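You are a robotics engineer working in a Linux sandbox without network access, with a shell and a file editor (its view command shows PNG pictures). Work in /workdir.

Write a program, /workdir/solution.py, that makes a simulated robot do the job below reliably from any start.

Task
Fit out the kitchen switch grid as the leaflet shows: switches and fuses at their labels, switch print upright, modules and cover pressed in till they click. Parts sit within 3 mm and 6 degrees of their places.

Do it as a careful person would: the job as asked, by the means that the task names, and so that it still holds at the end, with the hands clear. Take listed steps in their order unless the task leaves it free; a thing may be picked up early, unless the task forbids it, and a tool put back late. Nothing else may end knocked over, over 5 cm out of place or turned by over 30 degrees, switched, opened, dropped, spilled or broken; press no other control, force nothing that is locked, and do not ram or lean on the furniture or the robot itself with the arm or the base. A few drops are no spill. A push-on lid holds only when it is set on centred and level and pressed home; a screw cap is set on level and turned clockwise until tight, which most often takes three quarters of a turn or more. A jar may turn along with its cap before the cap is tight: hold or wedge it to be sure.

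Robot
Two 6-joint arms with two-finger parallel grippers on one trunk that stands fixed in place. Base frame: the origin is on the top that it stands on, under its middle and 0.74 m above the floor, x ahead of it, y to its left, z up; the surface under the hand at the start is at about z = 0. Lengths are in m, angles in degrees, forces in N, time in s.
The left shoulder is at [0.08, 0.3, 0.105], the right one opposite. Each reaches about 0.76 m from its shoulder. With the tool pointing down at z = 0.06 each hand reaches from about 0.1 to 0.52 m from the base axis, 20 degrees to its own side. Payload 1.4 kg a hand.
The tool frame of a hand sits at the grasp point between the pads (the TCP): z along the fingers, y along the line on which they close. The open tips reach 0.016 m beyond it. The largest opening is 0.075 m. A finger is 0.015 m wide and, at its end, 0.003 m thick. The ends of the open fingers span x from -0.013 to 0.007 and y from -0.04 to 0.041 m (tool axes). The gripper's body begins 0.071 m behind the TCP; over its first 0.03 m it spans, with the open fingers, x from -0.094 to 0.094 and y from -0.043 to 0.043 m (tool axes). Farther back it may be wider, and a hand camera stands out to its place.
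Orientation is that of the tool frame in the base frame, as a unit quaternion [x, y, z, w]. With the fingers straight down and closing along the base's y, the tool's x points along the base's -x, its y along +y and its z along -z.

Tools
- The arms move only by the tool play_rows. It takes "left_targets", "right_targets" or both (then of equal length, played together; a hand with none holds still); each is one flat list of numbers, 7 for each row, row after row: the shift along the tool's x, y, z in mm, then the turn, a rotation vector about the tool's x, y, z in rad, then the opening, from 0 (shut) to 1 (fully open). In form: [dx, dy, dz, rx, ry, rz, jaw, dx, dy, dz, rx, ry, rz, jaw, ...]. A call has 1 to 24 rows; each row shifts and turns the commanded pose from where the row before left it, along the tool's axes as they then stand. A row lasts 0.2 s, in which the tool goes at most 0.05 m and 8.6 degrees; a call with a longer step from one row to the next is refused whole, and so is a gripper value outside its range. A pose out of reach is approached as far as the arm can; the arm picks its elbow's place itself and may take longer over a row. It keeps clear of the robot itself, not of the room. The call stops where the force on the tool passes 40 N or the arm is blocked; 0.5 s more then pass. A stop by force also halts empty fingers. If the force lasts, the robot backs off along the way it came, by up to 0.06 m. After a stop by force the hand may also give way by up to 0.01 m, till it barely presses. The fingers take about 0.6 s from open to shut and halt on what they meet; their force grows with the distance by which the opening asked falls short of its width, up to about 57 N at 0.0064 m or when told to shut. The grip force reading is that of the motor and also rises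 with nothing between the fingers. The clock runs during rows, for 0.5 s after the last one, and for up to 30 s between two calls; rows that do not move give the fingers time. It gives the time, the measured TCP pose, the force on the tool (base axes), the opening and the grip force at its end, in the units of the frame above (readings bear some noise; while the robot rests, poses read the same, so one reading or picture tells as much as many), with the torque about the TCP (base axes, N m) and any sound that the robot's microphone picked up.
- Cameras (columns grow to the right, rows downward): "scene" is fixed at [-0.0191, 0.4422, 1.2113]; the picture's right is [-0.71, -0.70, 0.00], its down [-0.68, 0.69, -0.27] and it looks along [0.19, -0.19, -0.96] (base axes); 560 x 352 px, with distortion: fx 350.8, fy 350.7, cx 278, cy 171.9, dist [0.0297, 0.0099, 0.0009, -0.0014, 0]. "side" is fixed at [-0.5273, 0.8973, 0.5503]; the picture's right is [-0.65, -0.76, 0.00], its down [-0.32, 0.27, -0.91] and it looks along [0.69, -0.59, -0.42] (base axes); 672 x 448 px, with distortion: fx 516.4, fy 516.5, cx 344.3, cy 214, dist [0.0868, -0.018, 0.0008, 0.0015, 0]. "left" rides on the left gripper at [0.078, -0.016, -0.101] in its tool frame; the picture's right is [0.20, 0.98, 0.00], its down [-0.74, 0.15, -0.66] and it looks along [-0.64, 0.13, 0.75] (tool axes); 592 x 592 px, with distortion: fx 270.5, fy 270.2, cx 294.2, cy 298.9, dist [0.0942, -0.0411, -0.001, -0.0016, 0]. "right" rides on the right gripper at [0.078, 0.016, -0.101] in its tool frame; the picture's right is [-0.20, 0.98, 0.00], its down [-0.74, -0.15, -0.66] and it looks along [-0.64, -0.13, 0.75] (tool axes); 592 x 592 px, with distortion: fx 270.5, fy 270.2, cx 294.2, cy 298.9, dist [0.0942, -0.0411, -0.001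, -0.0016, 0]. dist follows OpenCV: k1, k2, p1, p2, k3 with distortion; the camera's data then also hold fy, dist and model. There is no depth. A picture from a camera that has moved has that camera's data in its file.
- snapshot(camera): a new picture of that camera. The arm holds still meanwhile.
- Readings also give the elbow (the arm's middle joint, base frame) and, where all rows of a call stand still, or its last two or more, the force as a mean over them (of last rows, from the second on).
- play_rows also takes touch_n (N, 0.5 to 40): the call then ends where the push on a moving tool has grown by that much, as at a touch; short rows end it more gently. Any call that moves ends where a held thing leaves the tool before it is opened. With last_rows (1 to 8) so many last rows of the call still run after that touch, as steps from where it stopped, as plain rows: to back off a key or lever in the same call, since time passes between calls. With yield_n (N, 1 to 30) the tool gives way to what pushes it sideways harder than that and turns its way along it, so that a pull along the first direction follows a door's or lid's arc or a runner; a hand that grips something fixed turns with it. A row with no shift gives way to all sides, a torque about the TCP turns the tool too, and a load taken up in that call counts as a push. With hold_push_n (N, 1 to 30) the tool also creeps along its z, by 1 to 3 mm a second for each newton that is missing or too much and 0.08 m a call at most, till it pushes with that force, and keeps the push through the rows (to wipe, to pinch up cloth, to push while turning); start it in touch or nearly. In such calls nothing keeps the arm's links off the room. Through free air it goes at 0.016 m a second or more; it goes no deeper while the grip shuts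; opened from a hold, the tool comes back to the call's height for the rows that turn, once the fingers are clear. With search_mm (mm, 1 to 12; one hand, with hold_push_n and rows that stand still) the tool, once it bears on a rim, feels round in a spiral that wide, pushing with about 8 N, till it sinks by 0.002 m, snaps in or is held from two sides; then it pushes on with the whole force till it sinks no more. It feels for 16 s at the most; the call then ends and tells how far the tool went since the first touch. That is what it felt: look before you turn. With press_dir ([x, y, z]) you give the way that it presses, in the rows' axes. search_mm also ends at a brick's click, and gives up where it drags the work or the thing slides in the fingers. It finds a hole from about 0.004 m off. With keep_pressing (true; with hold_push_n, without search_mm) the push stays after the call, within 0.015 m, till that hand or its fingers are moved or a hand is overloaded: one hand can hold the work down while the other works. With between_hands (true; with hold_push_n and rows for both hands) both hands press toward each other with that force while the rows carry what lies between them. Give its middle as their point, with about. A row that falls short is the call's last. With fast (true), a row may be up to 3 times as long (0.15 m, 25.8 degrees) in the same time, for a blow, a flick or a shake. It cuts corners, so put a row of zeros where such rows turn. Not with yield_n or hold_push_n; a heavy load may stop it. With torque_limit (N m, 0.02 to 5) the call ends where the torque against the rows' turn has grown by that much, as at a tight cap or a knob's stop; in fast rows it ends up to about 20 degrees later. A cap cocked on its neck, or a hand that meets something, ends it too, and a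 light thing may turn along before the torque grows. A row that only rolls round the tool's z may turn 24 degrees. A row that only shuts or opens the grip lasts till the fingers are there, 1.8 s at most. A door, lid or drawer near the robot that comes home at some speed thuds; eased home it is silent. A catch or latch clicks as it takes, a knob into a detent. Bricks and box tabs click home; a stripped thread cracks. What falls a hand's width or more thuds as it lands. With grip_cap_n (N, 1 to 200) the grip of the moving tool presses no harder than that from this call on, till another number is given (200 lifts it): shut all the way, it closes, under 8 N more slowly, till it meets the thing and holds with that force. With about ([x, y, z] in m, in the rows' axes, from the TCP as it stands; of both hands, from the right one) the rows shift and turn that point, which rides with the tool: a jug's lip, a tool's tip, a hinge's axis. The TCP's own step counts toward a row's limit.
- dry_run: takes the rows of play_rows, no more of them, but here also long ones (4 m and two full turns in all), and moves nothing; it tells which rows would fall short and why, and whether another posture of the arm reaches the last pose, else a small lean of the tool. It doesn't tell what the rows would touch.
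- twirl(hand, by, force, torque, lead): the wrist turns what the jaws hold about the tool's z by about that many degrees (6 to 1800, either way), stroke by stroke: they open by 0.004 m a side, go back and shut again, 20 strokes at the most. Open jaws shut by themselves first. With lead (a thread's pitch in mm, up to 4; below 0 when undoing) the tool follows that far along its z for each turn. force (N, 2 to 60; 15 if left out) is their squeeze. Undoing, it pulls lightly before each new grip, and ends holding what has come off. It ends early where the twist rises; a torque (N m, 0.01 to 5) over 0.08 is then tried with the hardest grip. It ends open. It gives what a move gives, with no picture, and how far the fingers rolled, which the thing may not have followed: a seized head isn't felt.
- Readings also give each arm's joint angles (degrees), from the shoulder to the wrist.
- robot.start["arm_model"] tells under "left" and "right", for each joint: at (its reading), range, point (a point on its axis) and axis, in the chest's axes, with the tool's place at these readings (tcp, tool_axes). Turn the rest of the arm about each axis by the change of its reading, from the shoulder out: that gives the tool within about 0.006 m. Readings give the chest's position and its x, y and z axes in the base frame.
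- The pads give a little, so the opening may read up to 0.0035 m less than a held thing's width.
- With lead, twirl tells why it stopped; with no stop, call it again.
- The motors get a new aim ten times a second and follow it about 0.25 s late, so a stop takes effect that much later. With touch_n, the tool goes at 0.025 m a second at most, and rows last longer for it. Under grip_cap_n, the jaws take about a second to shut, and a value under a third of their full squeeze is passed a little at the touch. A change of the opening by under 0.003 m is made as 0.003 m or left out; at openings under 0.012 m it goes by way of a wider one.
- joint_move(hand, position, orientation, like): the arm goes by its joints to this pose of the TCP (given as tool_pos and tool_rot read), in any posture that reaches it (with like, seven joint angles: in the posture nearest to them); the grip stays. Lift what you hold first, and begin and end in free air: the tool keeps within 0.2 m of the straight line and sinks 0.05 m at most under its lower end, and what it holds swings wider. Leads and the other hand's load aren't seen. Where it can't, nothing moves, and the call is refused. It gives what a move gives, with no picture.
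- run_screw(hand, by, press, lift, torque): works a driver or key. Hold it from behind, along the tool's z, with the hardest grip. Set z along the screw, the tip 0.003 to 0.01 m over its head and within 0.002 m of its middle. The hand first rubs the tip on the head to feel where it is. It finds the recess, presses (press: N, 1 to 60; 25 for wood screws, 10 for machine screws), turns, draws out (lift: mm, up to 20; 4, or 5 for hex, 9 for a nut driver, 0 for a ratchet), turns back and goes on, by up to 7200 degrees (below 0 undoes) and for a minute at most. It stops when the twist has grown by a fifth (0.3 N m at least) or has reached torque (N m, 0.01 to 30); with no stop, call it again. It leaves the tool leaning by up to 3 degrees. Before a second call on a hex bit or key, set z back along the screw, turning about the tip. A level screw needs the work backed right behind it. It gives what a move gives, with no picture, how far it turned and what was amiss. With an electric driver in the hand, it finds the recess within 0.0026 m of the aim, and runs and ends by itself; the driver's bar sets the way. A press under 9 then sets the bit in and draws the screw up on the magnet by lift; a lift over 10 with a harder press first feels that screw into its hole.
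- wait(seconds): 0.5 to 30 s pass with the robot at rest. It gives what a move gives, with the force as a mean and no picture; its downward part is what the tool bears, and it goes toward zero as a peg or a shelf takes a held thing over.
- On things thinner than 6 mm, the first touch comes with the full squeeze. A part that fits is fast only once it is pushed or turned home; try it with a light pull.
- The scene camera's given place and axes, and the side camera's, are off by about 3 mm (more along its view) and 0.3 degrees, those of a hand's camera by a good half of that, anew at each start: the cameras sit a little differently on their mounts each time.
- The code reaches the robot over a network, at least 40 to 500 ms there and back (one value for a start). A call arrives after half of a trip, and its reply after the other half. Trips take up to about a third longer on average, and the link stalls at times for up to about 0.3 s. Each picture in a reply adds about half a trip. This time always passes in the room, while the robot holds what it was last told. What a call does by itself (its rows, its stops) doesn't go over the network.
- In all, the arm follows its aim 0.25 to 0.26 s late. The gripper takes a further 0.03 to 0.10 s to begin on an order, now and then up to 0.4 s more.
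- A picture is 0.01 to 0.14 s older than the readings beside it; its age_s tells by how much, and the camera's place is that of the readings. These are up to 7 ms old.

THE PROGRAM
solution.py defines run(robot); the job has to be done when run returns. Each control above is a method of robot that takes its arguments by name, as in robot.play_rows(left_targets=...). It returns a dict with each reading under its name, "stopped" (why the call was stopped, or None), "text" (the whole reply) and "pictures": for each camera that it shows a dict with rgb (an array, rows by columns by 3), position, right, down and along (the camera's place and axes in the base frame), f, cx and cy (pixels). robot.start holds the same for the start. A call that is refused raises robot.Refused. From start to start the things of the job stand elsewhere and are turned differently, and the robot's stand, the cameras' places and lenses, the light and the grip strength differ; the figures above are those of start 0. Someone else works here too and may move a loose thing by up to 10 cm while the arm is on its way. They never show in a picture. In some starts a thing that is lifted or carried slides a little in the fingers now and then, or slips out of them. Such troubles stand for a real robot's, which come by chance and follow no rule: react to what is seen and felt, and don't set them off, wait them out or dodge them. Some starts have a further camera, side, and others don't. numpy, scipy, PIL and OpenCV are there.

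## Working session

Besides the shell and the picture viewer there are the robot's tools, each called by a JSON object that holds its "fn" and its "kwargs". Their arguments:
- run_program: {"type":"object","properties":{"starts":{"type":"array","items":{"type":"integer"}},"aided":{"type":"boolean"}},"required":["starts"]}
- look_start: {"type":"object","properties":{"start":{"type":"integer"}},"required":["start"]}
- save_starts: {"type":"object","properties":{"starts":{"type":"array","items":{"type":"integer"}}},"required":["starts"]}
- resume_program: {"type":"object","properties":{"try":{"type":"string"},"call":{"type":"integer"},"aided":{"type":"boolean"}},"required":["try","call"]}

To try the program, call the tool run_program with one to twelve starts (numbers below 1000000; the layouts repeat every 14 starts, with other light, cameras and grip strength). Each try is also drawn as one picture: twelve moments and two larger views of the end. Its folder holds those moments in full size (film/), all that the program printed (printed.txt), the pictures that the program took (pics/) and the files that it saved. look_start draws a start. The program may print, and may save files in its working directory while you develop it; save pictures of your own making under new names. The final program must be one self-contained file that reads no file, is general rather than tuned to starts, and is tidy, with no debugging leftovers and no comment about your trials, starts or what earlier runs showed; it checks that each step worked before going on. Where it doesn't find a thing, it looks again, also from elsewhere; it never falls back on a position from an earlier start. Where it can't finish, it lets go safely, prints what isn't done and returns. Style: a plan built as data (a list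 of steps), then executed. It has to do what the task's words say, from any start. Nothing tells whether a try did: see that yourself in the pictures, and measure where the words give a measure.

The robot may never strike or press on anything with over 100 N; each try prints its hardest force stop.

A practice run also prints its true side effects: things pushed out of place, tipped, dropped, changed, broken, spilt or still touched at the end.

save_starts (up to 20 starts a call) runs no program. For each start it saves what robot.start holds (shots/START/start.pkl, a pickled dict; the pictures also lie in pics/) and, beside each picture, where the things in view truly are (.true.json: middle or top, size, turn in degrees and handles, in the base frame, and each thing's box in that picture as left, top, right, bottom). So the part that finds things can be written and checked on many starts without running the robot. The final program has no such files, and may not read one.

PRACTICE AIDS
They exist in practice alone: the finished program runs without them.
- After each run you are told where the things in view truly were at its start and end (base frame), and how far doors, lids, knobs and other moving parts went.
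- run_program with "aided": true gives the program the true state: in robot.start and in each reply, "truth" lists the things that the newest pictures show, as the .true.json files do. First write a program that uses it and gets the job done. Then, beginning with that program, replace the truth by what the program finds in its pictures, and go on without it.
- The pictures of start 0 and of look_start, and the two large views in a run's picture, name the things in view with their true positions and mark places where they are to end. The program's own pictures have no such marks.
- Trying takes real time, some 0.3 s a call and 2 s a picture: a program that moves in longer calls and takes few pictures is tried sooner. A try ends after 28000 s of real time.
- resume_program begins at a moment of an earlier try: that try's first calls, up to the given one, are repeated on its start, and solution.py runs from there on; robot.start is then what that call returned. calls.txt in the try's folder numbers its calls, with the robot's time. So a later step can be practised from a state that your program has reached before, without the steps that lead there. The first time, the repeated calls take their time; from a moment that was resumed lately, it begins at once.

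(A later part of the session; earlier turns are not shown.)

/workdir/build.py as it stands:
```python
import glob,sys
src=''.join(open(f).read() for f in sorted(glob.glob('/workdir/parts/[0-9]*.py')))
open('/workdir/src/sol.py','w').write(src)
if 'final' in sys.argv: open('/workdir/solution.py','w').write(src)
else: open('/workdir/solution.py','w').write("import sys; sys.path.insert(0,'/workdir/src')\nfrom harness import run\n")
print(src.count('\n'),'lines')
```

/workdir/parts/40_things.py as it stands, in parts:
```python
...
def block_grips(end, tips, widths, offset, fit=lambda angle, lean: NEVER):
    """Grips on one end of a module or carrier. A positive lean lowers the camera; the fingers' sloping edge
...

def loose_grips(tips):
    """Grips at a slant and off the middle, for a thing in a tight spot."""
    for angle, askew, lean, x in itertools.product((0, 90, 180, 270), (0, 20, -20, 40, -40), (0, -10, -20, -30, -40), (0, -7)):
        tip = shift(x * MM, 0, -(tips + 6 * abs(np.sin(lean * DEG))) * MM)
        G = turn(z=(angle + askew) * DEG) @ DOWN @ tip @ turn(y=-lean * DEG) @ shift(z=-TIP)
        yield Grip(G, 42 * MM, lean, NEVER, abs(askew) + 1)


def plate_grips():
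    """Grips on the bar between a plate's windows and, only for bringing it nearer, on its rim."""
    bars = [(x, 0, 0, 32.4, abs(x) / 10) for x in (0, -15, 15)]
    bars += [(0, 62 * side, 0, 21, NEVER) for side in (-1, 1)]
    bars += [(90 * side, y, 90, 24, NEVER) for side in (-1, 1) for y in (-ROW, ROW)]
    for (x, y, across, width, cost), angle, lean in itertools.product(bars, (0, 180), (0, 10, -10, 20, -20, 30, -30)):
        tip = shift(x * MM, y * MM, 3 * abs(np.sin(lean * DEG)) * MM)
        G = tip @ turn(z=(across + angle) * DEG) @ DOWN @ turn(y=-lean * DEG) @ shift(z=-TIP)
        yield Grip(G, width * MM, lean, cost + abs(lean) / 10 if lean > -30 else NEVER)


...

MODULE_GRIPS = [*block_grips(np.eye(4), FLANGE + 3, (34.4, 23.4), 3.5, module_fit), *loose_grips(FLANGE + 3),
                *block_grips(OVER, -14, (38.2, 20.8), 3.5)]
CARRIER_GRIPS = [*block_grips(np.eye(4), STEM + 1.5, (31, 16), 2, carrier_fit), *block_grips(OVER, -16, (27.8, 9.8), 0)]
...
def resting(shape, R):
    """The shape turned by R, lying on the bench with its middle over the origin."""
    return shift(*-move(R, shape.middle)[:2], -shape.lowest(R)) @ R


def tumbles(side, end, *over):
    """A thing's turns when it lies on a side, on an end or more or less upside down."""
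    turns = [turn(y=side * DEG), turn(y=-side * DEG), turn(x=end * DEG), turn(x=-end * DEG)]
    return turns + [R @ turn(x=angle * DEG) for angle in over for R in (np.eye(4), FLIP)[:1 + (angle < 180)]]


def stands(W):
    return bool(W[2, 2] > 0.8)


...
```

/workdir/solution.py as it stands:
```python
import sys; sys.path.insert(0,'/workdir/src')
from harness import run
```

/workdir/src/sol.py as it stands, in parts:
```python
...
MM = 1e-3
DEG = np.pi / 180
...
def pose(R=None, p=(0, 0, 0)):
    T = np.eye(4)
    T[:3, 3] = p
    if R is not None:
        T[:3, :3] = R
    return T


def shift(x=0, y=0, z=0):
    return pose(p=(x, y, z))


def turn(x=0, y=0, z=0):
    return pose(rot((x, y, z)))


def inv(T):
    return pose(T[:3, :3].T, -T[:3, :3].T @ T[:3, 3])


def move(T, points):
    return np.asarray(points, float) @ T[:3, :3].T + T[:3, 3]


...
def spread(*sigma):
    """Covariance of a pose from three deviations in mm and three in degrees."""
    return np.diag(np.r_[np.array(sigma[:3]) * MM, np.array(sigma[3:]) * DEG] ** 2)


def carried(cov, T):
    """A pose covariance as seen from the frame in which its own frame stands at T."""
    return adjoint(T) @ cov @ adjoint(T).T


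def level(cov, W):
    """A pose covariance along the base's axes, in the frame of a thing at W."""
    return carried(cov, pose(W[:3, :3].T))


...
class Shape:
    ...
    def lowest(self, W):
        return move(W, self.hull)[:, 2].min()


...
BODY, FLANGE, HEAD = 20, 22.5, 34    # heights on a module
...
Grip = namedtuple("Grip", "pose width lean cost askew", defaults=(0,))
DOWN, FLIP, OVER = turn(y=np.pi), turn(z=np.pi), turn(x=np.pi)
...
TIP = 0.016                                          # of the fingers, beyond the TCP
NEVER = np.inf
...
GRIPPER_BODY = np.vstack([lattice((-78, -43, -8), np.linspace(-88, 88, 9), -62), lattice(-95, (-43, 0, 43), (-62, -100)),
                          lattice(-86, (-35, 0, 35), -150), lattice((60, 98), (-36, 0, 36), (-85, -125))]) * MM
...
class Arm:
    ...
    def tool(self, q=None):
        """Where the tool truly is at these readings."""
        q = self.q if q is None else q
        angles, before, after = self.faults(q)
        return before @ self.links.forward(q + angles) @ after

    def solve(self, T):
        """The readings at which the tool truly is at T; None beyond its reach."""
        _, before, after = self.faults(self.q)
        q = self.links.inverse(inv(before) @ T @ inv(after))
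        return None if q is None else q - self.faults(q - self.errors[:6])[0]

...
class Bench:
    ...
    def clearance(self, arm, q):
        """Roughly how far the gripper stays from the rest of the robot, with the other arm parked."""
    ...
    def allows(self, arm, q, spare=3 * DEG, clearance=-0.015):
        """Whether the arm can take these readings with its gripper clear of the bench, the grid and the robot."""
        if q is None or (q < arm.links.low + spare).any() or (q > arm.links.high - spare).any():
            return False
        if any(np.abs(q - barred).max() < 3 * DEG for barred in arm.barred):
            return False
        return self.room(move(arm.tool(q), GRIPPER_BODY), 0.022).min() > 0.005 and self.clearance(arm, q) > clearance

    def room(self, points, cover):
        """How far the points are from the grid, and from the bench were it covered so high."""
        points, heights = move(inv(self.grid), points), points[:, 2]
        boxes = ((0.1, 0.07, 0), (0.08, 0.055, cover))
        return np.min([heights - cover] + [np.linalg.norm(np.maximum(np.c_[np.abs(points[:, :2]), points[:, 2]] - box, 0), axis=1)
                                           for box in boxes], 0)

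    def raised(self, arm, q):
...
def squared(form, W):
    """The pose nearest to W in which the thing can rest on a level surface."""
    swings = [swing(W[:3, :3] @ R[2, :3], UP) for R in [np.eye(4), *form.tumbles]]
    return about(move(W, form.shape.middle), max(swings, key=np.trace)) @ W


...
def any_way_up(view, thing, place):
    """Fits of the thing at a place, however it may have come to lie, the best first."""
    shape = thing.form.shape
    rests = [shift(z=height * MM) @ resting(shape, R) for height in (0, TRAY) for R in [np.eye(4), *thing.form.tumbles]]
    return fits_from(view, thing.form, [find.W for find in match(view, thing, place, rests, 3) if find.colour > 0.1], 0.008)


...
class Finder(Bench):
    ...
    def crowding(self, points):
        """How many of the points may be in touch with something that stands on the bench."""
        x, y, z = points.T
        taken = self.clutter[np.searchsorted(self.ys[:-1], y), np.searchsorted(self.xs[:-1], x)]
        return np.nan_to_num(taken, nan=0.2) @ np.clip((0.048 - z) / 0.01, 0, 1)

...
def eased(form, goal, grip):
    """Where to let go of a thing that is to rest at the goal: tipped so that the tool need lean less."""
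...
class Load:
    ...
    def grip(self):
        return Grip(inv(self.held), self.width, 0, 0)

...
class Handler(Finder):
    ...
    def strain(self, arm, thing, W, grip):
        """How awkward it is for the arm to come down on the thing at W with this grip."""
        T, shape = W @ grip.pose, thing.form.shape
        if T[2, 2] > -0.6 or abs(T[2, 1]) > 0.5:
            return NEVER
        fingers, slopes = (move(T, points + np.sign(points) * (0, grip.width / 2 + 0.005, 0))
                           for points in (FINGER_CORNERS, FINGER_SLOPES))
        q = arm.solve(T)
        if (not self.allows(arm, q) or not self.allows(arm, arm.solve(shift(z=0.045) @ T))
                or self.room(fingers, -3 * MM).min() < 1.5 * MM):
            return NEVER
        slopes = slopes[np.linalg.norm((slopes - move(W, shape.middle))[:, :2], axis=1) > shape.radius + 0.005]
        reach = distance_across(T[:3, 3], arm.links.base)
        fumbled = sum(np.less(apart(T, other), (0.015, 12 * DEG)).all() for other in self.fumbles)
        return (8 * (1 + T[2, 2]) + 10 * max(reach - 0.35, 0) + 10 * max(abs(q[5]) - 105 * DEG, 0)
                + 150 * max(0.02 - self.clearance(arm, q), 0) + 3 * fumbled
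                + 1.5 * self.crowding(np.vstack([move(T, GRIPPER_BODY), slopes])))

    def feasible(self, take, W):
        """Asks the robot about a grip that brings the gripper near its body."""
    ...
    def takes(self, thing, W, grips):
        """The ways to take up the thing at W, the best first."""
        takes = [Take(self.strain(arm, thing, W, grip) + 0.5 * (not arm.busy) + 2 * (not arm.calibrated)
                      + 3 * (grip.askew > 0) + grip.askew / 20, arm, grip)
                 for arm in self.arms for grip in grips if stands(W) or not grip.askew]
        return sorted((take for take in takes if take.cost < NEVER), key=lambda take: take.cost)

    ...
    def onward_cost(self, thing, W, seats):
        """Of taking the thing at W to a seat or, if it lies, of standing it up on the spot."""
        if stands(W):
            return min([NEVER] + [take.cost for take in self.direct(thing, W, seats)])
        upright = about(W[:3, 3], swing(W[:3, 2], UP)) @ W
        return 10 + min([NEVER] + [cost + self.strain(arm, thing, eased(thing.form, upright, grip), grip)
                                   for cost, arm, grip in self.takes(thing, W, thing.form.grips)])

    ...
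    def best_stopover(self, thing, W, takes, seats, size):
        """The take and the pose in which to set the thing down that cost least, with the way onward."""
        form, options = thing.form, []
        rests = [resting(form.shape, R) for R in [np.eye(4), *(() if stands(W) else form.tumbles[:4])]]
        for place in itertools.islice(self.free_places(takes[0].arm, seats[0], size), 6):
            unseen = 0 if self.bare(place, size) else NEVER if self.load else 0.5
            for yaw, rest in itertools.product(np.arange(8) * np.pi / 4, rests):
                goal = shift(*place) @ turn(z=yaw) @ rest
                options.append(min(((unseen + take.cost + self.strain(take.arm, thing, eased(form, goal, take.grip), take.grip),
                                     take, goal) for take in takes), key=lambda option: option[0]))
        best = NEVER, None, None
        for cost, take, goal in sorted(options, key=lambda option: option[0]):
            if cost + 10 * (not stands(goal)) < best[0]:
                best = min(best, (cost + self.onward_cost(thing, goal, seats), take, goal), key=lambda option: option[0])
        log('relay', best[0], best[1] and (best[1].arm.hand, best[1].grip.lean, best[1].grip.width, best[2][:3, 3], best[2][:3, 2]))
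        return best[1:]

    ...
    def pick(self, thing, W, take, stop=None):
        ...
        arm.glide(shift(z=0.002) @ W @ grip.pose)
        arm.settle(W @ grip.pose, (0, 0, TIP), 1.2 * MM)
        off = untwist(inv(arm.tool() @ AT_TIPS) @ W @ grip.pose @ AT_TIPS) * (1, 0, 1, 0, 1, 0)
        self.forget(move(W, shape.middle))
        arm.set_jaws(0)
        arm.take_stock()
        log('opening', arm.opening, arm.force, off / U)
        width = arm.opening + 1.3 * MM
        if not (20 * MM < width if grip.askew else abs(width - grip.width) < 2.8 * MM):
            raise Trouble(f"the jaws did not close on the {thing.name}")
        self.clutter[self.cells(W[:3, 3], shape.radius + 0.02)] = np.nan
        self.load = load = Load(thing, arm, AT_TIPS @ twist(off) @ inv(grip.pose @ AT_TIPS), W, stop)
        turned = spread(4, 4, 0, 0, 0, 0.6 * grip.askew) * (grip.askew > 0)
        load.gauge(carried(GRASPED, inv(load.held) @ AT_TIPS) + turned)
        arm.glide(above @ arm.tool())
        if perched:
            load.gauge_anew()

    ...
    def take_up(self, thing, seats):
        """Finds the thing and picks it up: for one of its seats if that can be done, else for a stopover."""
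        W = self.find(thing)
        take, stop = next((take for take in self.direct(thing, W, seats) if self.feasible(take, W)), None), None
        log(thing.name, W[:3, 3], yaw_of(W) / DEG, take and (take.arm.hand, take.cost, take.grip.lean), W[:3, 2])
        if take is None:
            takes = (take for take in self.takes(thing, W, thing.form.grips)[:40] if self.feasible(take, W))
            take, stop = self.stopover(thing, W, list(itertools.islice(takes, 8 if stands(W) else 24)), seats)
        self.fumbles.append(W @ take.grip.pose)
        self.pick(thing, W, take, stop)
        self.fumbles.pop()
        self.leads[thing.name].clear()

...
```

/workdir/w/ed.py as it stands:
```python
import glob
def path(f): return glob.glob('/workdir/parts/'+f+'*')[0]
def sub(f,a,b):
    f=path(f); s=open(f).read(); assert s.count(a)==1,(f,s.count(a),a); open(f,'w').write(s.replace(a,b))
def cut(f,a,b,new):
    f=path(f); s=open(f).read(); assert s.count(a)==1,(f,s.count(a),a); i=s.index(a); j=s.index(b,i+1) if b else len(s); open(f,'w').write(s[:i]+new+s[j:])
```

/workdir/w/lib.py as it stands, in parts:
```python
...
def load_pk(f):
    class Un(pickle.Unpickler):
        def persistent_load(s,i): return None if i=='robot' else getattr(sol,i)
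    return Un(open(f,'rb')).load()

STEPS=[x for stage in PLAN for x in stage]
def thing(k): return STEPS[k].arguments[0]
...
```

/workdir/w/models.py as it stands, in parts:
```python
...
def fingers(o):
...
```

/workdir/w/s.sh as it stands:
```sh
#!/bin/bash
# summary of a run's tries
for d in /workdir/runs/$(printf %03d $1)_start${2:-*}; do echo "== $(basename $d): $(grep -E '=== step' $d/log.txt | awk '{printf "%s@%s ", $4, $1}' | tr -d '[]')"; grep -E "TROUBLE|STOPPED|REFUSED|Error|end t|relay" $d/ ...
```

```bash
cd /workdir/w; python - <<'E'
from ed import *
cut('40',"def loose_grips(tips):","def plate_grips():",'''def loose_grips(form, W):
    """Grips from any side and at a slant, for a part at W in a tight spot; the jaws turn it as they shut."""
    hull = move(W, form.shape.hull)
    low, high = hull[:, 2].min(), hull[:, 2].max()
    height = move(W @ form.grips[0].pose, (0, 0, TIP))[2] if stands(W) else low + 0.3 * (high - low)
    axis = min(W[:3, 0], W[:3, 1], key=lambda axis: abs(axis[2]))
    base = shift(*move(W, form.shape.middle)[:2], height) @ turn(z=np.arctan2(axis[1], axis[0]))
    for angle, askew, lean, x in itertools.product((0, 90, 180, 270), (0, 20, -20, 40, -40), range(0, -51, -10), (0, -7)):
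        tip = shift(x * MM, 0, -6 * abs(np.sin(lean * DEG)) * MM)
        T = base @ turn(z=(angle + askew) * DEG) @ DOWN @ tip @ turn(y=-lean * DEG) @ shift(z=-TIP)
        width = 2 * np.abs(move(inv(T), hull[hull[:, 2] > height])[:, 1]).max() + 3 * MM
        yield Grip(inv(W) @ T, width, lean, NEVER, abs(askew) + 1)


''')
sub('40',''' module_fit), *loose_grips(FLANGE + 3),
                *block_grips(OVER''',''' module_fit),
                *block_grips(OVER''')
sub('70','''                      + 3 * (grip.askew > 0) + grip.askew / 20, arm, grip)
                 for arm in self.arms for grip in grips if stands(W) or not grip.askew]''','''                      + (3 if stands(W) else 8) * (grip.askew > 0) + grip.askew / 20, arm, grip)
                 for arm in self.arms for grip in grips]''')
sub('70','''        return 10 + min([NEVER] + [cost + self.strain(arm, thing, eased(thing.form, upright, grip), grip)''','''        return 10 + min([30] + [cost + self.strain(arm, thing, eased(thing.form, upright, grip), grip)''')
sub('70','''                                   for cost, arm, grip in self.takes(thing, W, thing.form.grips)])''','''                                for cost, arm, grip in self.takes(thing, W, thing.form.grips)])''')
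sub('70','''        rests = [resting(form.shape, R) for R in [np.eye(4), *(() if stands(W) else form.tumbles[:4])]]''','''        others = [] if stands(W) else [*form.tumbles[:4], pose(squared(form, W)[:3, :3])]
        rests = [resting(form.shape, R) for R in [np.eye(4), *others]]''')
sub('70','''(20 * MM < width if grip.askew else''','''(8 * MM < width if grip.askew else''')
sub('70','''        turned = spread(4, 4, 0, 0, 0, 0.6 * grip.askew) * (grip.askew > 0)
''','''        turned = carried(level(spread(4, 4, 1, 2, 2, 0.6 * grip.askew), W), shift(*shape.middle)) * (grip.askew > 0)
''')
sub('70','''            takes = (take for take in self.takes(thing, W, thing.form.grips)[:40] if self.feasible(take, W))
''','''            grips = [*thing.form.grips, *(loose_grips(thing.form, W) if thing.form.tumbles else ())]
            takes = (take for take in self.takes(thing, W, grips)[:40] if self.feasible(take, W))
''')
E
cd ..; python build.py; ls runs/025_start2*/ck05*; cat > w/t70.py <<'E'
from lib import *
import time
sol.log=lambda *a: print(*a)
for f,mid in (('/workdir/runs/025_start26/ck05_354.pkl',None),('/workdir/runs/025_start20/ck05_396.pkl',None)):
    job=load_pk(f)[0]; th=thing(5); seats=STEPS[5].arguments[1]
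    a,b=job.views[-2:]
    for v in (a,b): v.T=v.arm.tool(v.q)@v.arm.camera
    p=job.leads[th.name][-1]
    F=any_way_up(a,th,p); W=squared(th.form,a.T@F[0].T); W=shift(z=-th.form.shape.lowest(W))@W
    print(move(W,th.form.shape.middle),W[:3,2])
    t0=time.process_time()
    takes=job.takes(th,W,[*th.form.grips,*loose_grips(th.form,W)])
    for t in takes[:8]: print(round(t.cost,1),t.arm.hand,t.grip.lean,t.grip.askew,round(t.grip.width*1e3),round(job.clearance(t.arm,t.arm.solve(W@t.grip.pose))*1e3))
    print(len(takes),time.process_time()-t0)
    if takes: job.best_stopover(th,W,takes[:24],seats,0.04); print(time.process_time()-t0)
E
cd w; python t70.py
```

```text
2042 lines
runs/025_start20/ck05_279.pkl
runs/025_start20/ck05_388.pkl
runs/025_start20/ck05_396.pkl
runs/025_start20/ck05_402.pkl
runs/025_start20/ck05_446.pkl
runs/025_start20/ck05_452.pkl
runs/025_start20/ck05_495.pkl
runs/025_start20/ck05_502.pkl
runs/025_start26/ck05_278.pkl
runs/025_start26/ck05_344.pkl
runs/025_start26/ck05_354.pkl
runs/025_start26/ck05_363.pkl
runs/025_start26/ck05_405.pkl
runs/025_start26/ck05_412.pkl
runs/025_start26/ck05_453.pkl
runs/025_start26/ck05_461.pkl
[0.05 0.44 0.01] [-0.91 -0.4   0.1 ]
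4.5 left 80 0 38 -8
10.0 left -30 1 44 14
10.1 left -20 1 44 10
10.6 left -10 1 44 4
10.7 left -30 21 54 16
10.8 left -20 21 54 12
11.0 left -30 1 44 7
11.1 left -20 1 44 3
63 0.734347866
relay 17.923666570843814 ('left', 80, 0.038200000000000005, array([0.14, 0.6 , 0.01]), array([0.99, 0.  , 0.1 ]))
10.579697385
[0.06 0.05 0.02] [-0.08  0.09 -0.99]
0 0.7840185850000001
```

```bash
cd /workdir/w; cat > t71.py <<'E'
from lib import *
job=load_pk('/workdir/runs/025_start20/ck05_396.pkl')[0]; th=thing(5)
def best(W):
    out=[]
    for g in loose_grips(th.form,W):
        for arm in job.arms:
            T=W@g.pose; q=arm.solve(T)
            if q is None: continue
            lim=min((q-arm.links.low).min(),(arm.links.high-q).min())/DEG
            out.append((round(job.clearance(arm,q)*1e3),round(lim),arm.hand,g.lean,g.askew,round(job.room(move(T,GRIPPER_BODY),0.022).min()*1e3),round(T[2,2],2),job.strain(arm,th,W,g),job.allows(arm,arm.solve(shift(z=.045)@T))))
    return sorted([o for o in out if o[1]>3])[::-1][:6]
W=shift(0.057,0.048)@turn(z=-141*DEG)@resting(th.form.shape,turn(x=118*DEG))
for o in best(W): print(o)
print(job.arms[0].links.low/DEG,job.arms[0].links.high/DEG)
E
python t71.py
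```

```text
(8, 27, 'left', -50, 1, -26, np.float64(-0.64), inf, np.True_)
(6, 33, 'left', -50, 21, -26, np.float64(-0.64), inf, np.True_)
(1, 26, 'left', -50, 1, -26, np.float64(-0.64), inf, np.True_)
(-1, 35, 'left', -50, 21, -26, np.float64(-0.64), inf, np.True_)
(-2, 16, 'left', -50, 41, -26, np.float64(-0.64), inf, np.True_)
(-2, 14, 'right', -50, 41, -26, np.float64(-0.64), inf, np.True_)
[-173.  -88.  -88. -178.  -88. -118.] [148. 118.  85.  -2.  88. 118.]
```

```bash
cd /workdir/w; sed -i 's/if o\[1\]>3\]/if o[1]>3 and o[5]>-15]/; s/\[:6\]/[:10]/' t71.py; python t71.py
```

```text
(-10, 27, 'left', -40, 1, -5, np.float64(-0.77), inf, np.True_)
(-11, 36, 'left', -40, 21, -5, np.float64(-0.77), inf, np.True_)
(-11, 22, 'left', -40, 41, -5, np.float64(-0.77), inf, np.True_)
(-11, 20, 'right', -40, 41, -5, np.float64(-0.77), inf, np.True_)
(-12, 30, 'right', -40, 41, -5, np.float64(-0.77), inf, np.True_)
(-12, 15, 'left', -40, 41, -5, np.float64(-0.77), inf, np.True_)
(-17, 37, 'left', -40, 21, -5, np.float64(-0.77), inf, np.False_)
(-17, 31, 'right', -40, 41, -5, np.float64(-0.77), inf, np.False_)
(-17, 24, 'left', -40, 1, -5, np.float64(-0.77), inf, np.False_)
(-17, 23, 'left', -40, 41, -5, np.float64(-0.77), inf, np.False_)
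[-173.  -88.  -88. -178.  -88. -118.] [148. 118.  85.  -2.  88. 118.]
```

```bash
cd /workdir/w; python - <<'E'
from ed import *
sub('60','''        return self.room(move(arm.tool(q), GRIPPER_BODY), 0.022).min() > 0.005 and self.clearance(arm, q) > clearance

    def room(self, points, cover):
        """How far the points are from the grid, and from the bench were it covered so high."""
        points, heights = move(inv(self.grid), points), points[:, 2]
        boxes = ((0.1, 0.07, 0), (0.08, 0.055, cover))
        return np.min([heights - cover] + [np.linalg.norm(np.maximum(np.c_[np.abs(points[:, :2]), points[:, 2]] - box, 0), axis=1)
                                           for box in boxes], 0)
''','''        body = move(arm.tool(q), GRIPPER_BODY)
        return body[:, 2].min() > 0.013 and self.room(body, 0.022) > 0.005 and self.clearance(arm, q) > clearance

    def room(self, points, heads):
        """How far the points stay from the grid, were it fitted with parts that stand so high."""
        points = move(inv(self.grid), points)
        points[:, :2] = np.abs(points[:, :2])
        return min(np.linalg.norm(np.maximum(points - box, 0), axis=1).min() for box in ((0.1, 0.07, 0), (0.08, 0.055, heads)))
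''')
sub('70','''                or self.room(fingers, -3 * MM).min() < 1.5 * MM):''','''                or self.room(fingers, 0) < 1.5 * MM or fingers[:, 2].min() < -1.5 * MM):''')
sub('70','''        return (8 * (1 + T[2, 2]) + 10 * max(reach - 0.35, 0) + 10 * max(abs(q[5]) - 105 * DEG, 0)
                + 150 * max(0.02 - self.clearance(arm, q), 0) + 3 * fumbled
                + 1.5 * self.crowding(np.vstack([move(T, GRIPPER_BODY), slopes])))''','''        body = move(T, GRIPPER_BODY)
        return (8 * (1 + T[2, 2]) + 10 * max(reach - 0.35, 0) + 10 * max(abs(q[5]) - 105 * DEG, 0)
                + 150 * max(0.02 - self.clearance(arm, q), 0) + 12 * (body[:, 2].min() < 0.027) + 3 * fumbled
                + 1.5 * self.crowding(np.vstack([body, slopes])))''')
E
cd ..; python build.py; grep -n "room(" src/sol.py; cd w; sed -i 's/round(job.room(move(T,GRIPPER_BODY),0.022).min()\*1e3)/round(move(T,GRIPPER_BODY)[:,2].min()*1e3)/; s/o\[5\]>-15/o[5]>13/' t71.py; python t71.py
```

```text
2043 lines
1072:        return body[:, 2].min() > 0.013 and self.room(body, 0.022) > 0.005 and self.clearance(arm, q) > clearance
1074:    def room(self, points, heads):
1596:                or self.room(fingers, 0) < 1.5 * MM or fingers[:, 2].min() < -1.5 * MM):
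(-10, 27, 'left', -40, 1, 17, np.float64(-0.77), np.float64(18.42177762217664), np.True_)
(-11, 36, 'left', -40, 21, 17, np.float64(-0.77), np.float64(18.462788832054166), np.True_)
(-11, 22, 'left', -40, 41, 17, np.float64(-0.77), np.float64(18.57005149090485), np.True_)
(-11, 20, 'right', -40, 41, 17, np.float64(-0.77), np.float64(18.5745457841836), np.True_)
(-12, 30, 'right', -40, 41, 17, np.float64(-0.77), np.float64(18.949531046717677), np.True_)
(-12, 15, 'left', -40, 41, 17, np.float64(-0.77), np.float64(18.94528270916381), np.True_)
(-17, 37, 'left', -40, 21, 17, np.float64(-0.77), inf, np.False_)
(-17, 31, 'right', -40, 41, 17, np.float64(-0.77), inf, np.False_)
(-17, 24, 'left', -40, 1, 17, np.float64(-0.77), inf, np.False_)
(-17, 23, 'left', -40, 41, 17, np.float64(-0.77), inf, np.False_)
[-173.  -88.  -88. -178.  -88. -118.] [148. 118.  85.  -2.  88. 118.]
```

{"fn": "run_program", "kwargs": {"starts": [26,20]}}

```text
start 26: the program ran to its end; ended at 1718 s after 723 calls; force stops 0; side effects: sg switch4 on the floor; picture: runs/026_start26/film.png
truly, at the start (base frame, m): thirteen amp fuse carrier middle [0.232, -0.156, 0.023], turned 176.0 degrees; three amp fuse carrier middle [0.19, -0.095, 0.023], turned 176.0 degrees; three amp fuse carrier middle [0.277, -0.16, 0.023], turned 176.0 degrees; thirteen amp fuse carrier middle [0.282, -0.102, 0.023], turned 176.0 degrees; five amp fuse carrier middle [0.236, -0.098, 0.023], turned 176.0 degrees; thirteen amp fuse carrier middle [0.186, -0.152, 0.023], turned 176.0 degrees; locking frame middle [0.476, 0.59, 0.018], turned -56.0 degrees; oven switch module middle [0.272, 0.554, 0.019], turned -59.0 degrees; hob switch module middle [0.172, 0.485, 0.019], turned -96.0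 degrees; hood switch module middle [0.272, 0.631, 0.019], turned -84.0 degrees; microwave switch module middle [0.123, 0.54, 0.019], turned -97.0 degrees; fridge switch module middle [0.097, 0.434, 0.019], turned -114.0 degrees; washer switch module middle [0.246, 0.493, 0.019], turned -73.0 degrees; fuse module middle [0.127, 0.178, 0.017], turned -92.0 degrees; fuse module middle [0.138, 0.11, 0.017], turned -55.0 degrees; fuse module middle [0.124, 0.044, 0.017], turned -87.0 degrees
truly, at the end (base frame, m): thirteen amp fuse carrier middle [0.232, -0.156, 0.023], turned 176.0 degrees; three amp fuse carrier middle [0.19, -0.095, 0.023], turned 176.0 degrees; three amp fuse carrier middle [0.277, -0.16, 0.023], turned 176.0 degrees; thirteen amp fuse carrier middle [0.282, -0.102, 0.023], turned 176.0 degrees; five amp fuse carrier middle [0.236, -0.098, 0.023], turned 176.0 degrees; thirteen amp fuse carrier middle [0.186, -0.152, 0.023], turned 176.0 degrees; locking frame middle [0.478, 0.591, 0.018], turned -57.0 degrees; oven switch module middle [0.299, 0.365, 0.043], turned -90.0 degrees; hob switch module middle [0.299, 0.339, 0.043], turned -90.0 degrees; hood switch module middle [0.299, 0.313, 0.043], turned -90.0 degrees; microwave switch module middle [0.299, 0.287, 0.044], turned -90.0 degrees; fridge switch module middle [-0.33, 0.795, -0.728], turned 26.0 degrees; washer switch module middle [0.299, 0.235, 0.043], turned -90.0 degrees; fuse module middle [0.127, 0.178, 0.017], turned -92.0 degrees; fuse module middle [0.138, 0.11, 0.017], turned -55.0 degrees; fuse module middle [0.124, 0.044, 0.017], turned -87.0 degrees
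Could not yet fit the oven switch: dropped for practice
Could not yet fit the hood switch: dropped for practice
Could not yet fit the hood switch: the hood switch is not to be seen
Could not yet fit the microwave switch: the microwave switch is no longer where it was
Could not yet fit the fridge switch: dropped for practice
Could not yet fit the fridge switch: the fridge switch is not to be seen
Could not yet fit the fridge switch: the fridge switch is not to be seen
Could not yet fit the fridge switch: the fridge switch is not to be seen
Could not yet fit the fridge switch: the fridge switch is not to be seen
Could not yet fit the fridge switch: the fridge switch is not to be seen
Could not yet fit the fridge switch: the fridge switch is not to be seen
Could not yet fit the fridge switch: the fridge switch is not to be seen
Not done: fit the fridge switch; fit the oven's fuse module; fit the hob's fuse module; fit the hood's fuse module; fit the microwave's fuse module; fit the fridge's fuse module; fit the washer's fuse module; fit the oven's 13 A fuse carrier; fit the hob's 3 A fuse carrier; fit the hood's 3 A fuse carrier; fit the microwave's 13 A fuse carrier; fit the fridge's 5 A fuse carrier; fit the washer's 13 A fuse carrier; lay the locking frame on; press the cover on

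start 20: the program ran to its end; ended at 2080 s after 969 calls; force stops 0; side effects: none; picture: runs/026_start20/film.png
truly, at the start (base frame, m): thirteen amp fuse carrier middle [0.201, -0.642, 0.023], turned -175.0 degrees; three amp fuse carrier middle [0.15, -0.589, 0.023], turned -175.0 degrees; three amp fuse carrier middle [0.246, -0.638, 0.023], turned -175.0 degrees; thirteen amp fuse carrier middle [0.241, -0.58, 0.023], turned -175.0 degrees; five amp fuse carrier middle [0.195, -0.584, 0.023], turned -175.0 degrees; thirteen amp fuse carrier middle [0.155, -0.646, 0.023], turned -175.0 degrees; locking frame middle [0.425, 0.053, 0.018], turned -87.0 degrees; oven switch module middle [0.302, 0.054, 0.019], turned -92.0 degrees; hob switch module middle [0.123, -0.085, 0.019], turned -114.0 degrees; hood switch module middle [0.258, 0.158, 0.019], turned -79.0 degrees; microwave switch module middle [0.19, 0.096, 0.019], turned -87.0 degrees; fridge switch module middle [0.121, 0.062, 0.019], turned -68.0 degrees; washer switch module middle [0.288, -0.008, 0.019], turned -120.0 degrees; fuse module middle [0.149, -0.356, 0.017], turned -111.0 degrees; fuse module middle [0.138, -0.434, 0.017], turned -96.0 degrees; fuse module middle [0.134, -0.492, 0.017], turned -99.0 degrees
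truly, at the end (base frame, m): thirteen amp fuse carrier middle [0.201, -0.642, 0.023], turned -175.0 degrees; three amp fuse carrier middle [0.15, -0.589, 0.023], turned -175.0 degrees; three amp fuse carrier middle [0.246, -0.638, 0.023], turned -175.0 degrees; thirteen amp fuse carrier middle [0.241, -0.58, 0.023], turned -175.0 degrees; five amp fuse carrier middle [0.195, -0.584, 0.023], turned -175.0 degrees; thirteen amp fuse carrier middle [0.155, -0.646, 0.023], turned -175.0 degrees; locking frame middle [0.428, 0.053, 0.018], turned -88.0 degrees; oven switch module middle [0.299, -0.135, 0.044], turned -90.0 degrees; hob switch module middle [0.299, -0.161, 0.044], turned -90.0 degrees; hood switch module middle [0.299, -0.187, 0.044], turned -90.0 degrees; microwave switch module middle [0.299, -0.213, 0.044], turned -90.0 degrees; fridge switch module middle [0.299, -0.239, 0.043], turned -90.0 degrees; washer switch module middle [0.299, -0.265, 0.043], turned -90.0 degrees; fuse module middle [0.164, -0.273, 0.018], turned -180.0 degrees; fuse module middle [0.231, -0.187, 0.041], turned 90.0 degrees; fuse module middle [0.231, -0.213, 0.042], turned 90.0 degrees
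Could not yet fit the oven switch: dropped for practice
Could not yet fit the hood switch: dropped for practice
Could not yet fit the fridge switch: dropped for practice
Could not yet fit the hob's fuse module: dropped for practice
Could not yet fit the hob's fuse module: there is no way to bring the fuse module within reach
Could not yet fit the hob's fuse module: there is no way to bring the fuse module within reach
Could not yet fit the hob's fuse module: the jaws did not close on the fuse module
Could not yet fit the hob's fuse module: the fuse module is no longer where it was
Could not yet fit the hob's fuse module: there is no way to bring the fuse module within reach
Could not yet fit the hob's fuse module: there is no way to bring the fuse module within reach
Could not yet fit the hob's fuse module: the fuse module is no longer where it was
Not done: fit the hob's fuse module; fit the oven's 13 A fuse carrier; fit the hob's 3 A fuse carrier; fit the hood's 3 A fuse carrier; fit the microwave's 13 A fuse carrier; fit the fridge's 5 A fuse carrier; fit the washer's 13 A fuse carrier; lay the locking frame on; press the cover on
```

```bash
cd /workdir; w/s.sh 26 '*' 30; grep -v errors runs/026_start26/log.txt | awk '/=== step 3/{c++} c>=1' | cut -c1-170 | sed -n 1,140p
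```

```text
== 026_start20: 0@0 1@16 2@35 3@78 1@99 3@178 4@241 5@271 6@290 5@318 7@439 8@476 9@516 10@584 11@656 12@730 8@770 8@812 8@819 8@842 8@854 8@914 8@930 
[32] TROUBLE dropped for practice
[96] TROUBLE dropped for practice
[106] relay 5.9365 ('left', -50, 0.0344, array([ 0.24, -0.02,  0.  ]), array([0., 0., 1.]))
[108] relay 6.8457 ('left', -50, 0.0344, array([0.2 , 0.04, 0.  ]), array([0., 0., 1.]))
[186] relay 5.9023 ('left', -50, 0.0344, array([ 0.24, -0.02,  0.  ]), array([0., 0., 1.]))
[288] TROUBLE dropped for practice
[343] relay 19.4665 ('left', 80, 0.038200000000000005, array([0.25, 0.12, 0.01]), array([-0.41, -0.91,  0.1 ]))
[369] relay 3.777 ('left', 60, 0.0344, array([0.2 , 0.04, 0.  ]), array([0., 0., 1.]))
[497] relay 6.3424 ('right', -10, np.float64(0.04439315890998226), array([ 0.32, -0.4 ,  0.  ]), array([0., 0., 1.]))
[499] relay 6.3424 ('right', -10, np.float64(0.04439315890998226), array([ 0.32, -0.38,  0.  ]), array([0., 0., 1.]))
[514] TROUBLE dropped for practice
[810] TROUBLE there is no way to bring the fuse module within reach
[817] TROUBLE there is no way to bring the fuse module within reach
[833] relay 11.2156 ('right', 0, 0.020800000000000003, array([ 0.32, -0.4 ,  0.03]), array([ 0.,  0., -1.]))
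[840] TROUBLE the jaws did not close on the fuse module
[846] relay 11.8455 ('right', 10, 0.038200000000000005, array([ 0.18, -0.5 ,  0.03]), array([-0., -0., -1.]))
[852] TROUBLE the fuse module is no longer where it was
[912] TROUBLE there is no way to bring the fuse module within reach
[928] TROUBLE there is no way to bring the fuse module within reach
[961] relay 11.8455 ('right', 10, 0.038200000000000005, array([ 0.32, -0.4 ,  0.03]), array([ 0.,  0., -1.]))
[965] TROUBLE the fuse module is no longer where it was
[969] end t 2079.6 real 2953 cpu 673
== 026_start26: 0@0 1@16 2@35 3@82 1@101 3@155 3@219 4@302 5@312 6@353 4@390 5@431 5@472 5@513 5@554 5@596 5@639 5@681 
[33] TROUBLE dropped for practice
[99] TROUBLE dropped for practice
[107] relay 3.844 ('left', -50, 0.0344, array([0.16, 0.62, 0.  ]), array([0., 0., 1.]))
[217] TROUBLE the hood switch is not to be seen
[225] relay 3.7854 ('left', -50, 0.0344, array([0.16, 0.62, 0.  ]), array([0., 0., 1.]))
[310] TROUBLE the microwave switch is no longer where it was
[332] relay 2.4456 ('left', -20, 0.0344, array([0.2 , 0.54, 0.  ]), array([0., 0., 1.]))
[335] relay 2.4456 ('left', -20, 0.0344, array([0.16, 0.56, 0.  ]), array([0., 0., 1.]))
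[351] TROUBLE dropped for practice
[470] TROUBLE the fridge switch is not to be seen
[511] TROUBLE the fridge switch is not to be seen
[552] TROUBLE the fridge switch is not to be seen
[594] TROUBLE the fridge switch is not to be seen
[637] TROUBLE the fridge switch is not to be seen
[679] TROUBLE the fridge switch is not to be seen
[720] TROUBLE the fridge switch is not to be seen
[723] end t 1718.2 real 2065 cpu 310
[82] === step 3 t 150.0 real 184 fit the hood switch
[82]   sighted 41 hood switch [270.51 638.23  18.66] 0 0.2986 True
[84]   sighted 84 hood switch [272.06 638.81  19.72] 0 0.3486 True
[86]   second 86 0.3283 1.2915 [-0.96 -0.94  0.97 -0.   -0.   -0.19] [ 0. -0.  1.]
[86] hood switch [0.27 0.64 0.  ] -70.1016 ('left', np.float64(0.4736846872718872), 0) [ 0. -0.  1.]
[88]   measure part 88 0.4 [ 1.22 -1.21  1.81  0.13  0.43  0.28] ('at', array([270.3 , 637.99,   0.35]), np.float64(-69.9))
[88] pick 0.0047 0.8246
[92] opening 0.0331 [1.2 1.1 2.3] [ 0.32  0.   -0.33 -0.   -0.18  0.  ]
[93] gauge 0.44 [ 0.41 -0.11 -1.01  0.01 -0.19 -0.04] 0.0331
[99] PRACTICE DROP 3
[99] TROUBLE dropped for practice
[101] === step 1 t 182.9 real 219 fit the oven switch
[103]   sighted 103 oven switch [320.01 663.    11.66] 84 0.4179 True
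[105]   sighted 105 oven switch [320.23 663.7   11.34] 84 0.3657 True
[107]   second 107 0.3707 0.7123 [ 1.7  -0.35  0.48  0.29 -0.    0.03] [-0.87  0.48  0.1 ]
[107] oven switch [0.34 0.65 0.01] -28.9605 None [-0.87  0.48  0.1 ]
[107] relay 3.844 ('left', -50, 0.0344, array([0.16, 0.62, 0.  ]), array([0., 0., 1.]))
[112]   measure part 112 0.48 [ 0.22 -1.59 -2.63 -0.48  0.43 -0.17] ('at', array([337.59, 652.23,  10.25]), np.float64(-29.5))
[112] pick 0.0033 0.5706
[118] opening 0.0331 [ 0.2  1.7 -0.2] [ 0.17  0.    0.02  0.   -0.05 -0.  ]
[119] gauge 0.39 [-1.03 -0.07 -0.51 -0.07 -0.32 -0.08] 0.0331
[123] drift 0.2828
[126] set down [-0.8   0.88 -0.67  0.21  0.65 -0.16] [ 0.8 -1.2  5.2]
[132]   sighted 132 oven switch [160.97 620.46  17.82] 0 0.4414 True
[134]   second 134 0.4275 -0.6793 [-1.17 -1.26  0.9  -0.    0.    0.5 ] [ 0. -0.  1.]
[134] oven switch [0.16 0.62 0.  ] -43.5787 ('left', np.float64(4.9596636492843515e-05), 0) [ 0. -0.  1.]
[136]   measure part 136 0.51 [-0.25  0.15 -0.45 -0.03  0.52 -0.5 ] ('at', array([159.34, 620.46,  -0.59]), np.float64(-44.1))
[136] pick 0.0011 0.9631
[140] opening 0.0331 [-0.2 -0.3  1.4] [-0.35 -0.   -0.57  0.    0.09 -0.  ]
[141] gauge 0.49 [ 0.92  0.   -0.03 -0.01 -0.63 -0.19] 0.0331
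[144] drift 0.4472
[144]   measure grid 144 0.59 [ 0.01 -0.18  0.17  0.03 -0.05 -0.01] 
[144] miss [ 1.02 -0.28 16.85  0.11 -0.02 -0.13]
[147] drift 0.4472
[147]   measure grid 147 0.6 [-0.34 -0.06  0.03 -0.03  0.07  0.01] 
[147] miss [ 0.24 -0.52  0.54  0.07  0.05  0.13]
[148]     [-1.24 -0.08 11.5  -0.15 -0.13  0.08] [0.8 0.2 4.3] 1
[149]     [-1.17  0.2   5.46  0.14 -0.06 -0.03] [-0.4 -0.2  4.3] 1
[150]     press 10 [299.9  365.49  67.87] [ 1.   0.3 13.8] 0
[151]     press 15 [299.83 365.59  67.6 ] [-0.8 -0.3 18.3] 0
[152]     press 20 [299.45 365.81  62.95] [-0.6 -0.4 20.6] 1
[153]     [-1.2   0.02 -1.69  0.02 -0.28  0.03] [ 1.  -1.1  3.4] 1
[155] === step 3 t 302.0 real 375 fit the hood switch
[157]   sighted 86 hood switch [270.86 639.41  20.31] 0 0.3624 True
[157]   sighted 20 hood switch [272.34 633.01  18.79] 0 0.3682 True
[157]   sighted 157 hood switch [264.96 701.9   12.51] 84 0.3132 True
[159]   sighted 159 hood switch [265.35 701.75  11.72] 84 0.2748 False
[159]   sighted 134 hood switch [264.49 701.43  11.34] 84 0.2975 True
[161]   sighted 161 hood switch [265.38 701.95  11.37] 84 0.2712 False
[163]   sighted 163 hood switch [264.88 701.11  13.55] 84 0.3329 True
[165]   sighted 165 hood switch [265.06 702.34  11.26] 84 0.28 False
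[181]   sighted 181 hood switch [189.67 -21.23  18.83] 0 0.2811 True
[197]   sighted 197 hood switch [ 268.17 -105.16    8.01] 84 0.3043 False
[213]   sighted 213 hood switch [265.85 702.64  12.7 ] 84 0.4124 True
[215]   sighted 215 hood switch [265.47 701.11  12.31] 84 0.2807 False
[217]   sighted 217 hood switch [263.23 700.31  14.71] 84 0.2594 False
[217] TROUBLE the hood switch is not to be seen
[219] === step 3 t 615.6 real 816 fit the hood switch
[221]   sighted 221 hood switch [265.24 700.43  14.03] 84 0.3309 True
[223]   sighted 223 hood switch [265.17 701.55  12.65] 84 0.3179 True
[225]   second 225 0.3151 2.0696 [-1.79  0.18  0.1   0.45  0.   -0.05] [-0.98 -0.18  0.1 ]
[225] hood switch [0.28 0.71 0.01] -169.6239 None [-0.98 -0.18  0.1 ]
[225] relay 3.7854 ('left', -50, 0.0344, array([0.16, 0.62, 0.  ]), array([0., 0., 1.]))
[230]   measure part 230 0.37 [-0.49 -0.04 -1.35  0.08 -0.21 -0.05] ('at', array([285.26, 705.3 ,  10.6 ]), np.float64(-169.7))
[230] pick 0.0047 0.3931
[234] opening 0.0331 [-0.1  0.9  1.7] [ 0.73  0.   -0.64  0.    0.06 -0.  ]
[235] gauge 0.47 [ 0.29  0.12 -2.14 -0.03  0.67 -0.1 ] 0.0331
[240] drift 0.2
[243] set down [ 0.93 -0.72  1.63 -0.28 -0.84  0.09] [ 0.3 -1.3  4.1]
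[248]   sighted 225 hood switch [265.04 701.51  14.59] 84 0.3157 True
[250]   sighted 250 hood switch [159.29 621.43  19.16] 0 0.3922 True
[252]   sighted 252 hood switch [158.4  619.16  19.45] 0 0.3979 True
[254]   second 254 0.3736 0.0076 [-0.31 -0.05 -0.04  0.   -0.    0.89] [0. 0. 1.]
[254] hood switch [0.16 0.62 0.  ] -179.133 ('left', np.float64(4.959663650083712e-05), 0) [0. 0. 1.]
[256]   measure part 256 0.45 [-0.13  0.03 -0.33 -0.08 -0.38 -0.86] ('at', array([158.95, 619.14,  -0.3 ]), np.float64(180.0))
[256] pick 0.002 1.3174
[260] opening 0.0331 [0.8 0.7 3.6] [ 0.23 -0.   -0.02  0.   -0.04 -0.  ]
[261] gauge 0.48 [-0.33  0.    0.15  0.17 -0.36  0.01] 0.0331
[266] drift 0.2
[266]   measure grid 266 0.5 [ 0.07  0.17 -0.09 -0.21 -0.11  0.01] 
[266] miss [ 2.85 -2.12 15.21  0.16 -0.45 -0.23]
[275] drift 0.2828
[275]   measure grid 275 0.52 [ 0.19 -0.31  0.08 -0.18  0.03  0.08] 
[275] miss [ 0.61  0.21  0.32 -0.02 -0.3  -0.07]
[283] drift 0.4
[283]   measure grid 283 0.52 [-0.2   0.12  0.08 -0.09  0.08 -0.02] 
[283] miss [ 0.73 -0.95 -0.68 -0.33 -0.02 -0.03]
[286] drift 0.4
[286]   measure grid 286 0.52 [-0.15  0.04  0.01 -0.12  0.06 -0.01] 
[286] miss [-0.55 -0.17  0.48  0.02  0.06 -0.14]
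[287]     [ 0.3   0.9  15.09  0.13 -0.14  0.29] [-0.2 -2.2  5.4] 2
[287]     [ 0.3   0.9  15.09  0.13 -0.14  0.29] [-0.2 -2.2  5.4] 0
[289] drift 0.2
[289]   measure grid 289 0.51 [-0.42 -0.21  0.16 -0.06  0.09  0.11] 
[289] miss [-0.34  1.39  2.36  0.09 -0.37  0.27]
[295] drift 0.2
[295]   measure grid 295 0.51 [-0.28  0.05  0.36 -0.09 -0.02  0.05] 
[295] miss [-0.42 -0.58  1.16  0.26 -0.11  0.19]
[296]     [-0.32  0.33 11.65  0.47 -0.13 -0.08] [ 1.2 -1.2  3.8] 2
[297]     [-0.28  0.93  5.6   0.76 -0.16 -0.08] [-0.1 -0.1  3.7] 2
[298]     press 10 [300.41 316.87  69.01] [-0.4 -0.2 11.6] 0
[299]     press 15 [300.2  316.57  65.17] [ 0.7 -0.5 13.6] 1
[300]     [-0.15 -0.11 -1.71 -0.05 -0.15 -0.35] [-0.4 -1.   1.2] 1
[302] === step 4 t 797.1 real 1081 fit the microwave switch
[302]   sighted 252 microwave switch [122.24 539.74  19.34] 0 0.4288 True
[305]   sighted 305 microwave switch [123.31 540.05  19.87] 0 0.4735 True
[308]   second 308 0.4448 0.2225 [-0.49 -0.43 -0.24 -0.   -0.    0.64] [ 0. -0.  1.]
[308] microwave switch [0.12 0.54 0.  ] -95.83 ('left', np.float64(4.9596636487514445e-05), 0) [ 0. -0.  1.]
[310]   measure part 310 0.04 [-6.21  1.43  1.1  -0.    0.07  2.12] 
[310] TROUBLE the microwave switch is no longer where it was
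[312] === step 5 t 824.0 real 1109 fit the fridge switch
[312]   sighted 308 fridge switch [ 96.55 433.5   18.4 ] 0 0.4004 True
[314]   sighted 314 fridge switch [ 97.77 433.64  19.34] 0 0.4311 True
[317]   second 317 0.4235 -0.6021 [-0.51 -0.85 -0.54 -0.   -0.    0.77] [ 0. -0.  1.]
[318] fridge switch [0.1  0.43 0.  ] -113.3219 None [ 0. -0.  1.]
[332] relay 2.4456 ('left', -20, 0.0344, array([0.2 , 0.54, 0.  ]), array([0., 0., 1.]))
[335] relay 2.4456 ('left', -20, 0.0344, array([0.16, 0.56, 0.  ]), array([0., 0., 1.]))
[339]   measure part 339 0.43 [ 2.51  0.55  0.51 -0.02 -0.09 -0.6 ] ('at', array([ 96.74, 432.73,   0.3 ]), np.float64(-114.0))
[339] pick 0.0024 0.5802
[344] opening 0.0331 [ 0.  -0.3  0. ] [ 0.12 -0.    0.02  0.   -0.04  0.  ]
[345] gauge 0.37 [ 0.32 -0.15 -1.06 -0.09 -0.01 -0.06] 0.0331
[351] PRACTICE DROP 5
[351] TROUBLE dropped for practice
[353] === step 6 t 878.7 real 1176 fit the washer switch
[353]   sighted 337 washer switch [246.57 494.25  18.51] 0 0.4638 True
[355]   sighted 355 washer switch [246.57 494.88  18.96] 0 0.4362 True
[358]   second 358 0.4305 -0.4481 [-0.4  -0.92 -0.   -0.   -0.    0.55] [ 0. -0.  1.]
[358] washer switch [0.25 0.5  0.  ] -72.7605 ('left', np.float64(4.959663649195534e-05), 0) [ 0. -0.  1.]
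[360]   measure part 360 0.49 [-1.38 -0.21 -0.75 -0.01  0.35 -0.1 ] ('at', array([245.04, 496.04,  -0.61]), np.float64(-72.9))
[360] pick 0.0014 0.3649
[364] opening 0.0331 [ 0.1 -0.1  4. ] [-0.22  0.    0.7  -0.   -0.09 -0.  ]
[365] gauge 0.48 [ 0.86 -0.05 -0.65 -0.04 -0.55 -0.11] 0.0331
[368] drift 0.0
[368]   measure grid 368 0.57 [-0.05  0.05 -0.27  0.04 -0.19  0.09] 
[368] miss [ 1.67 -2.62 17.23 -0.2   0.16 -0.23]
[377] drift 0.2
[377]   measure grid 377 0.57 [ 0.26  0.45 -0.34  0.02 -0.27 -0.04] 
[377] miss [-0.44 -1.15 -0.6  -0.21  0.18  0.07]
[382] drift 0.2828
[382]   measure grid 382 0.57 [ 0.32  0.16 -0.3  -0.01 -0.22 -0.05] 
```

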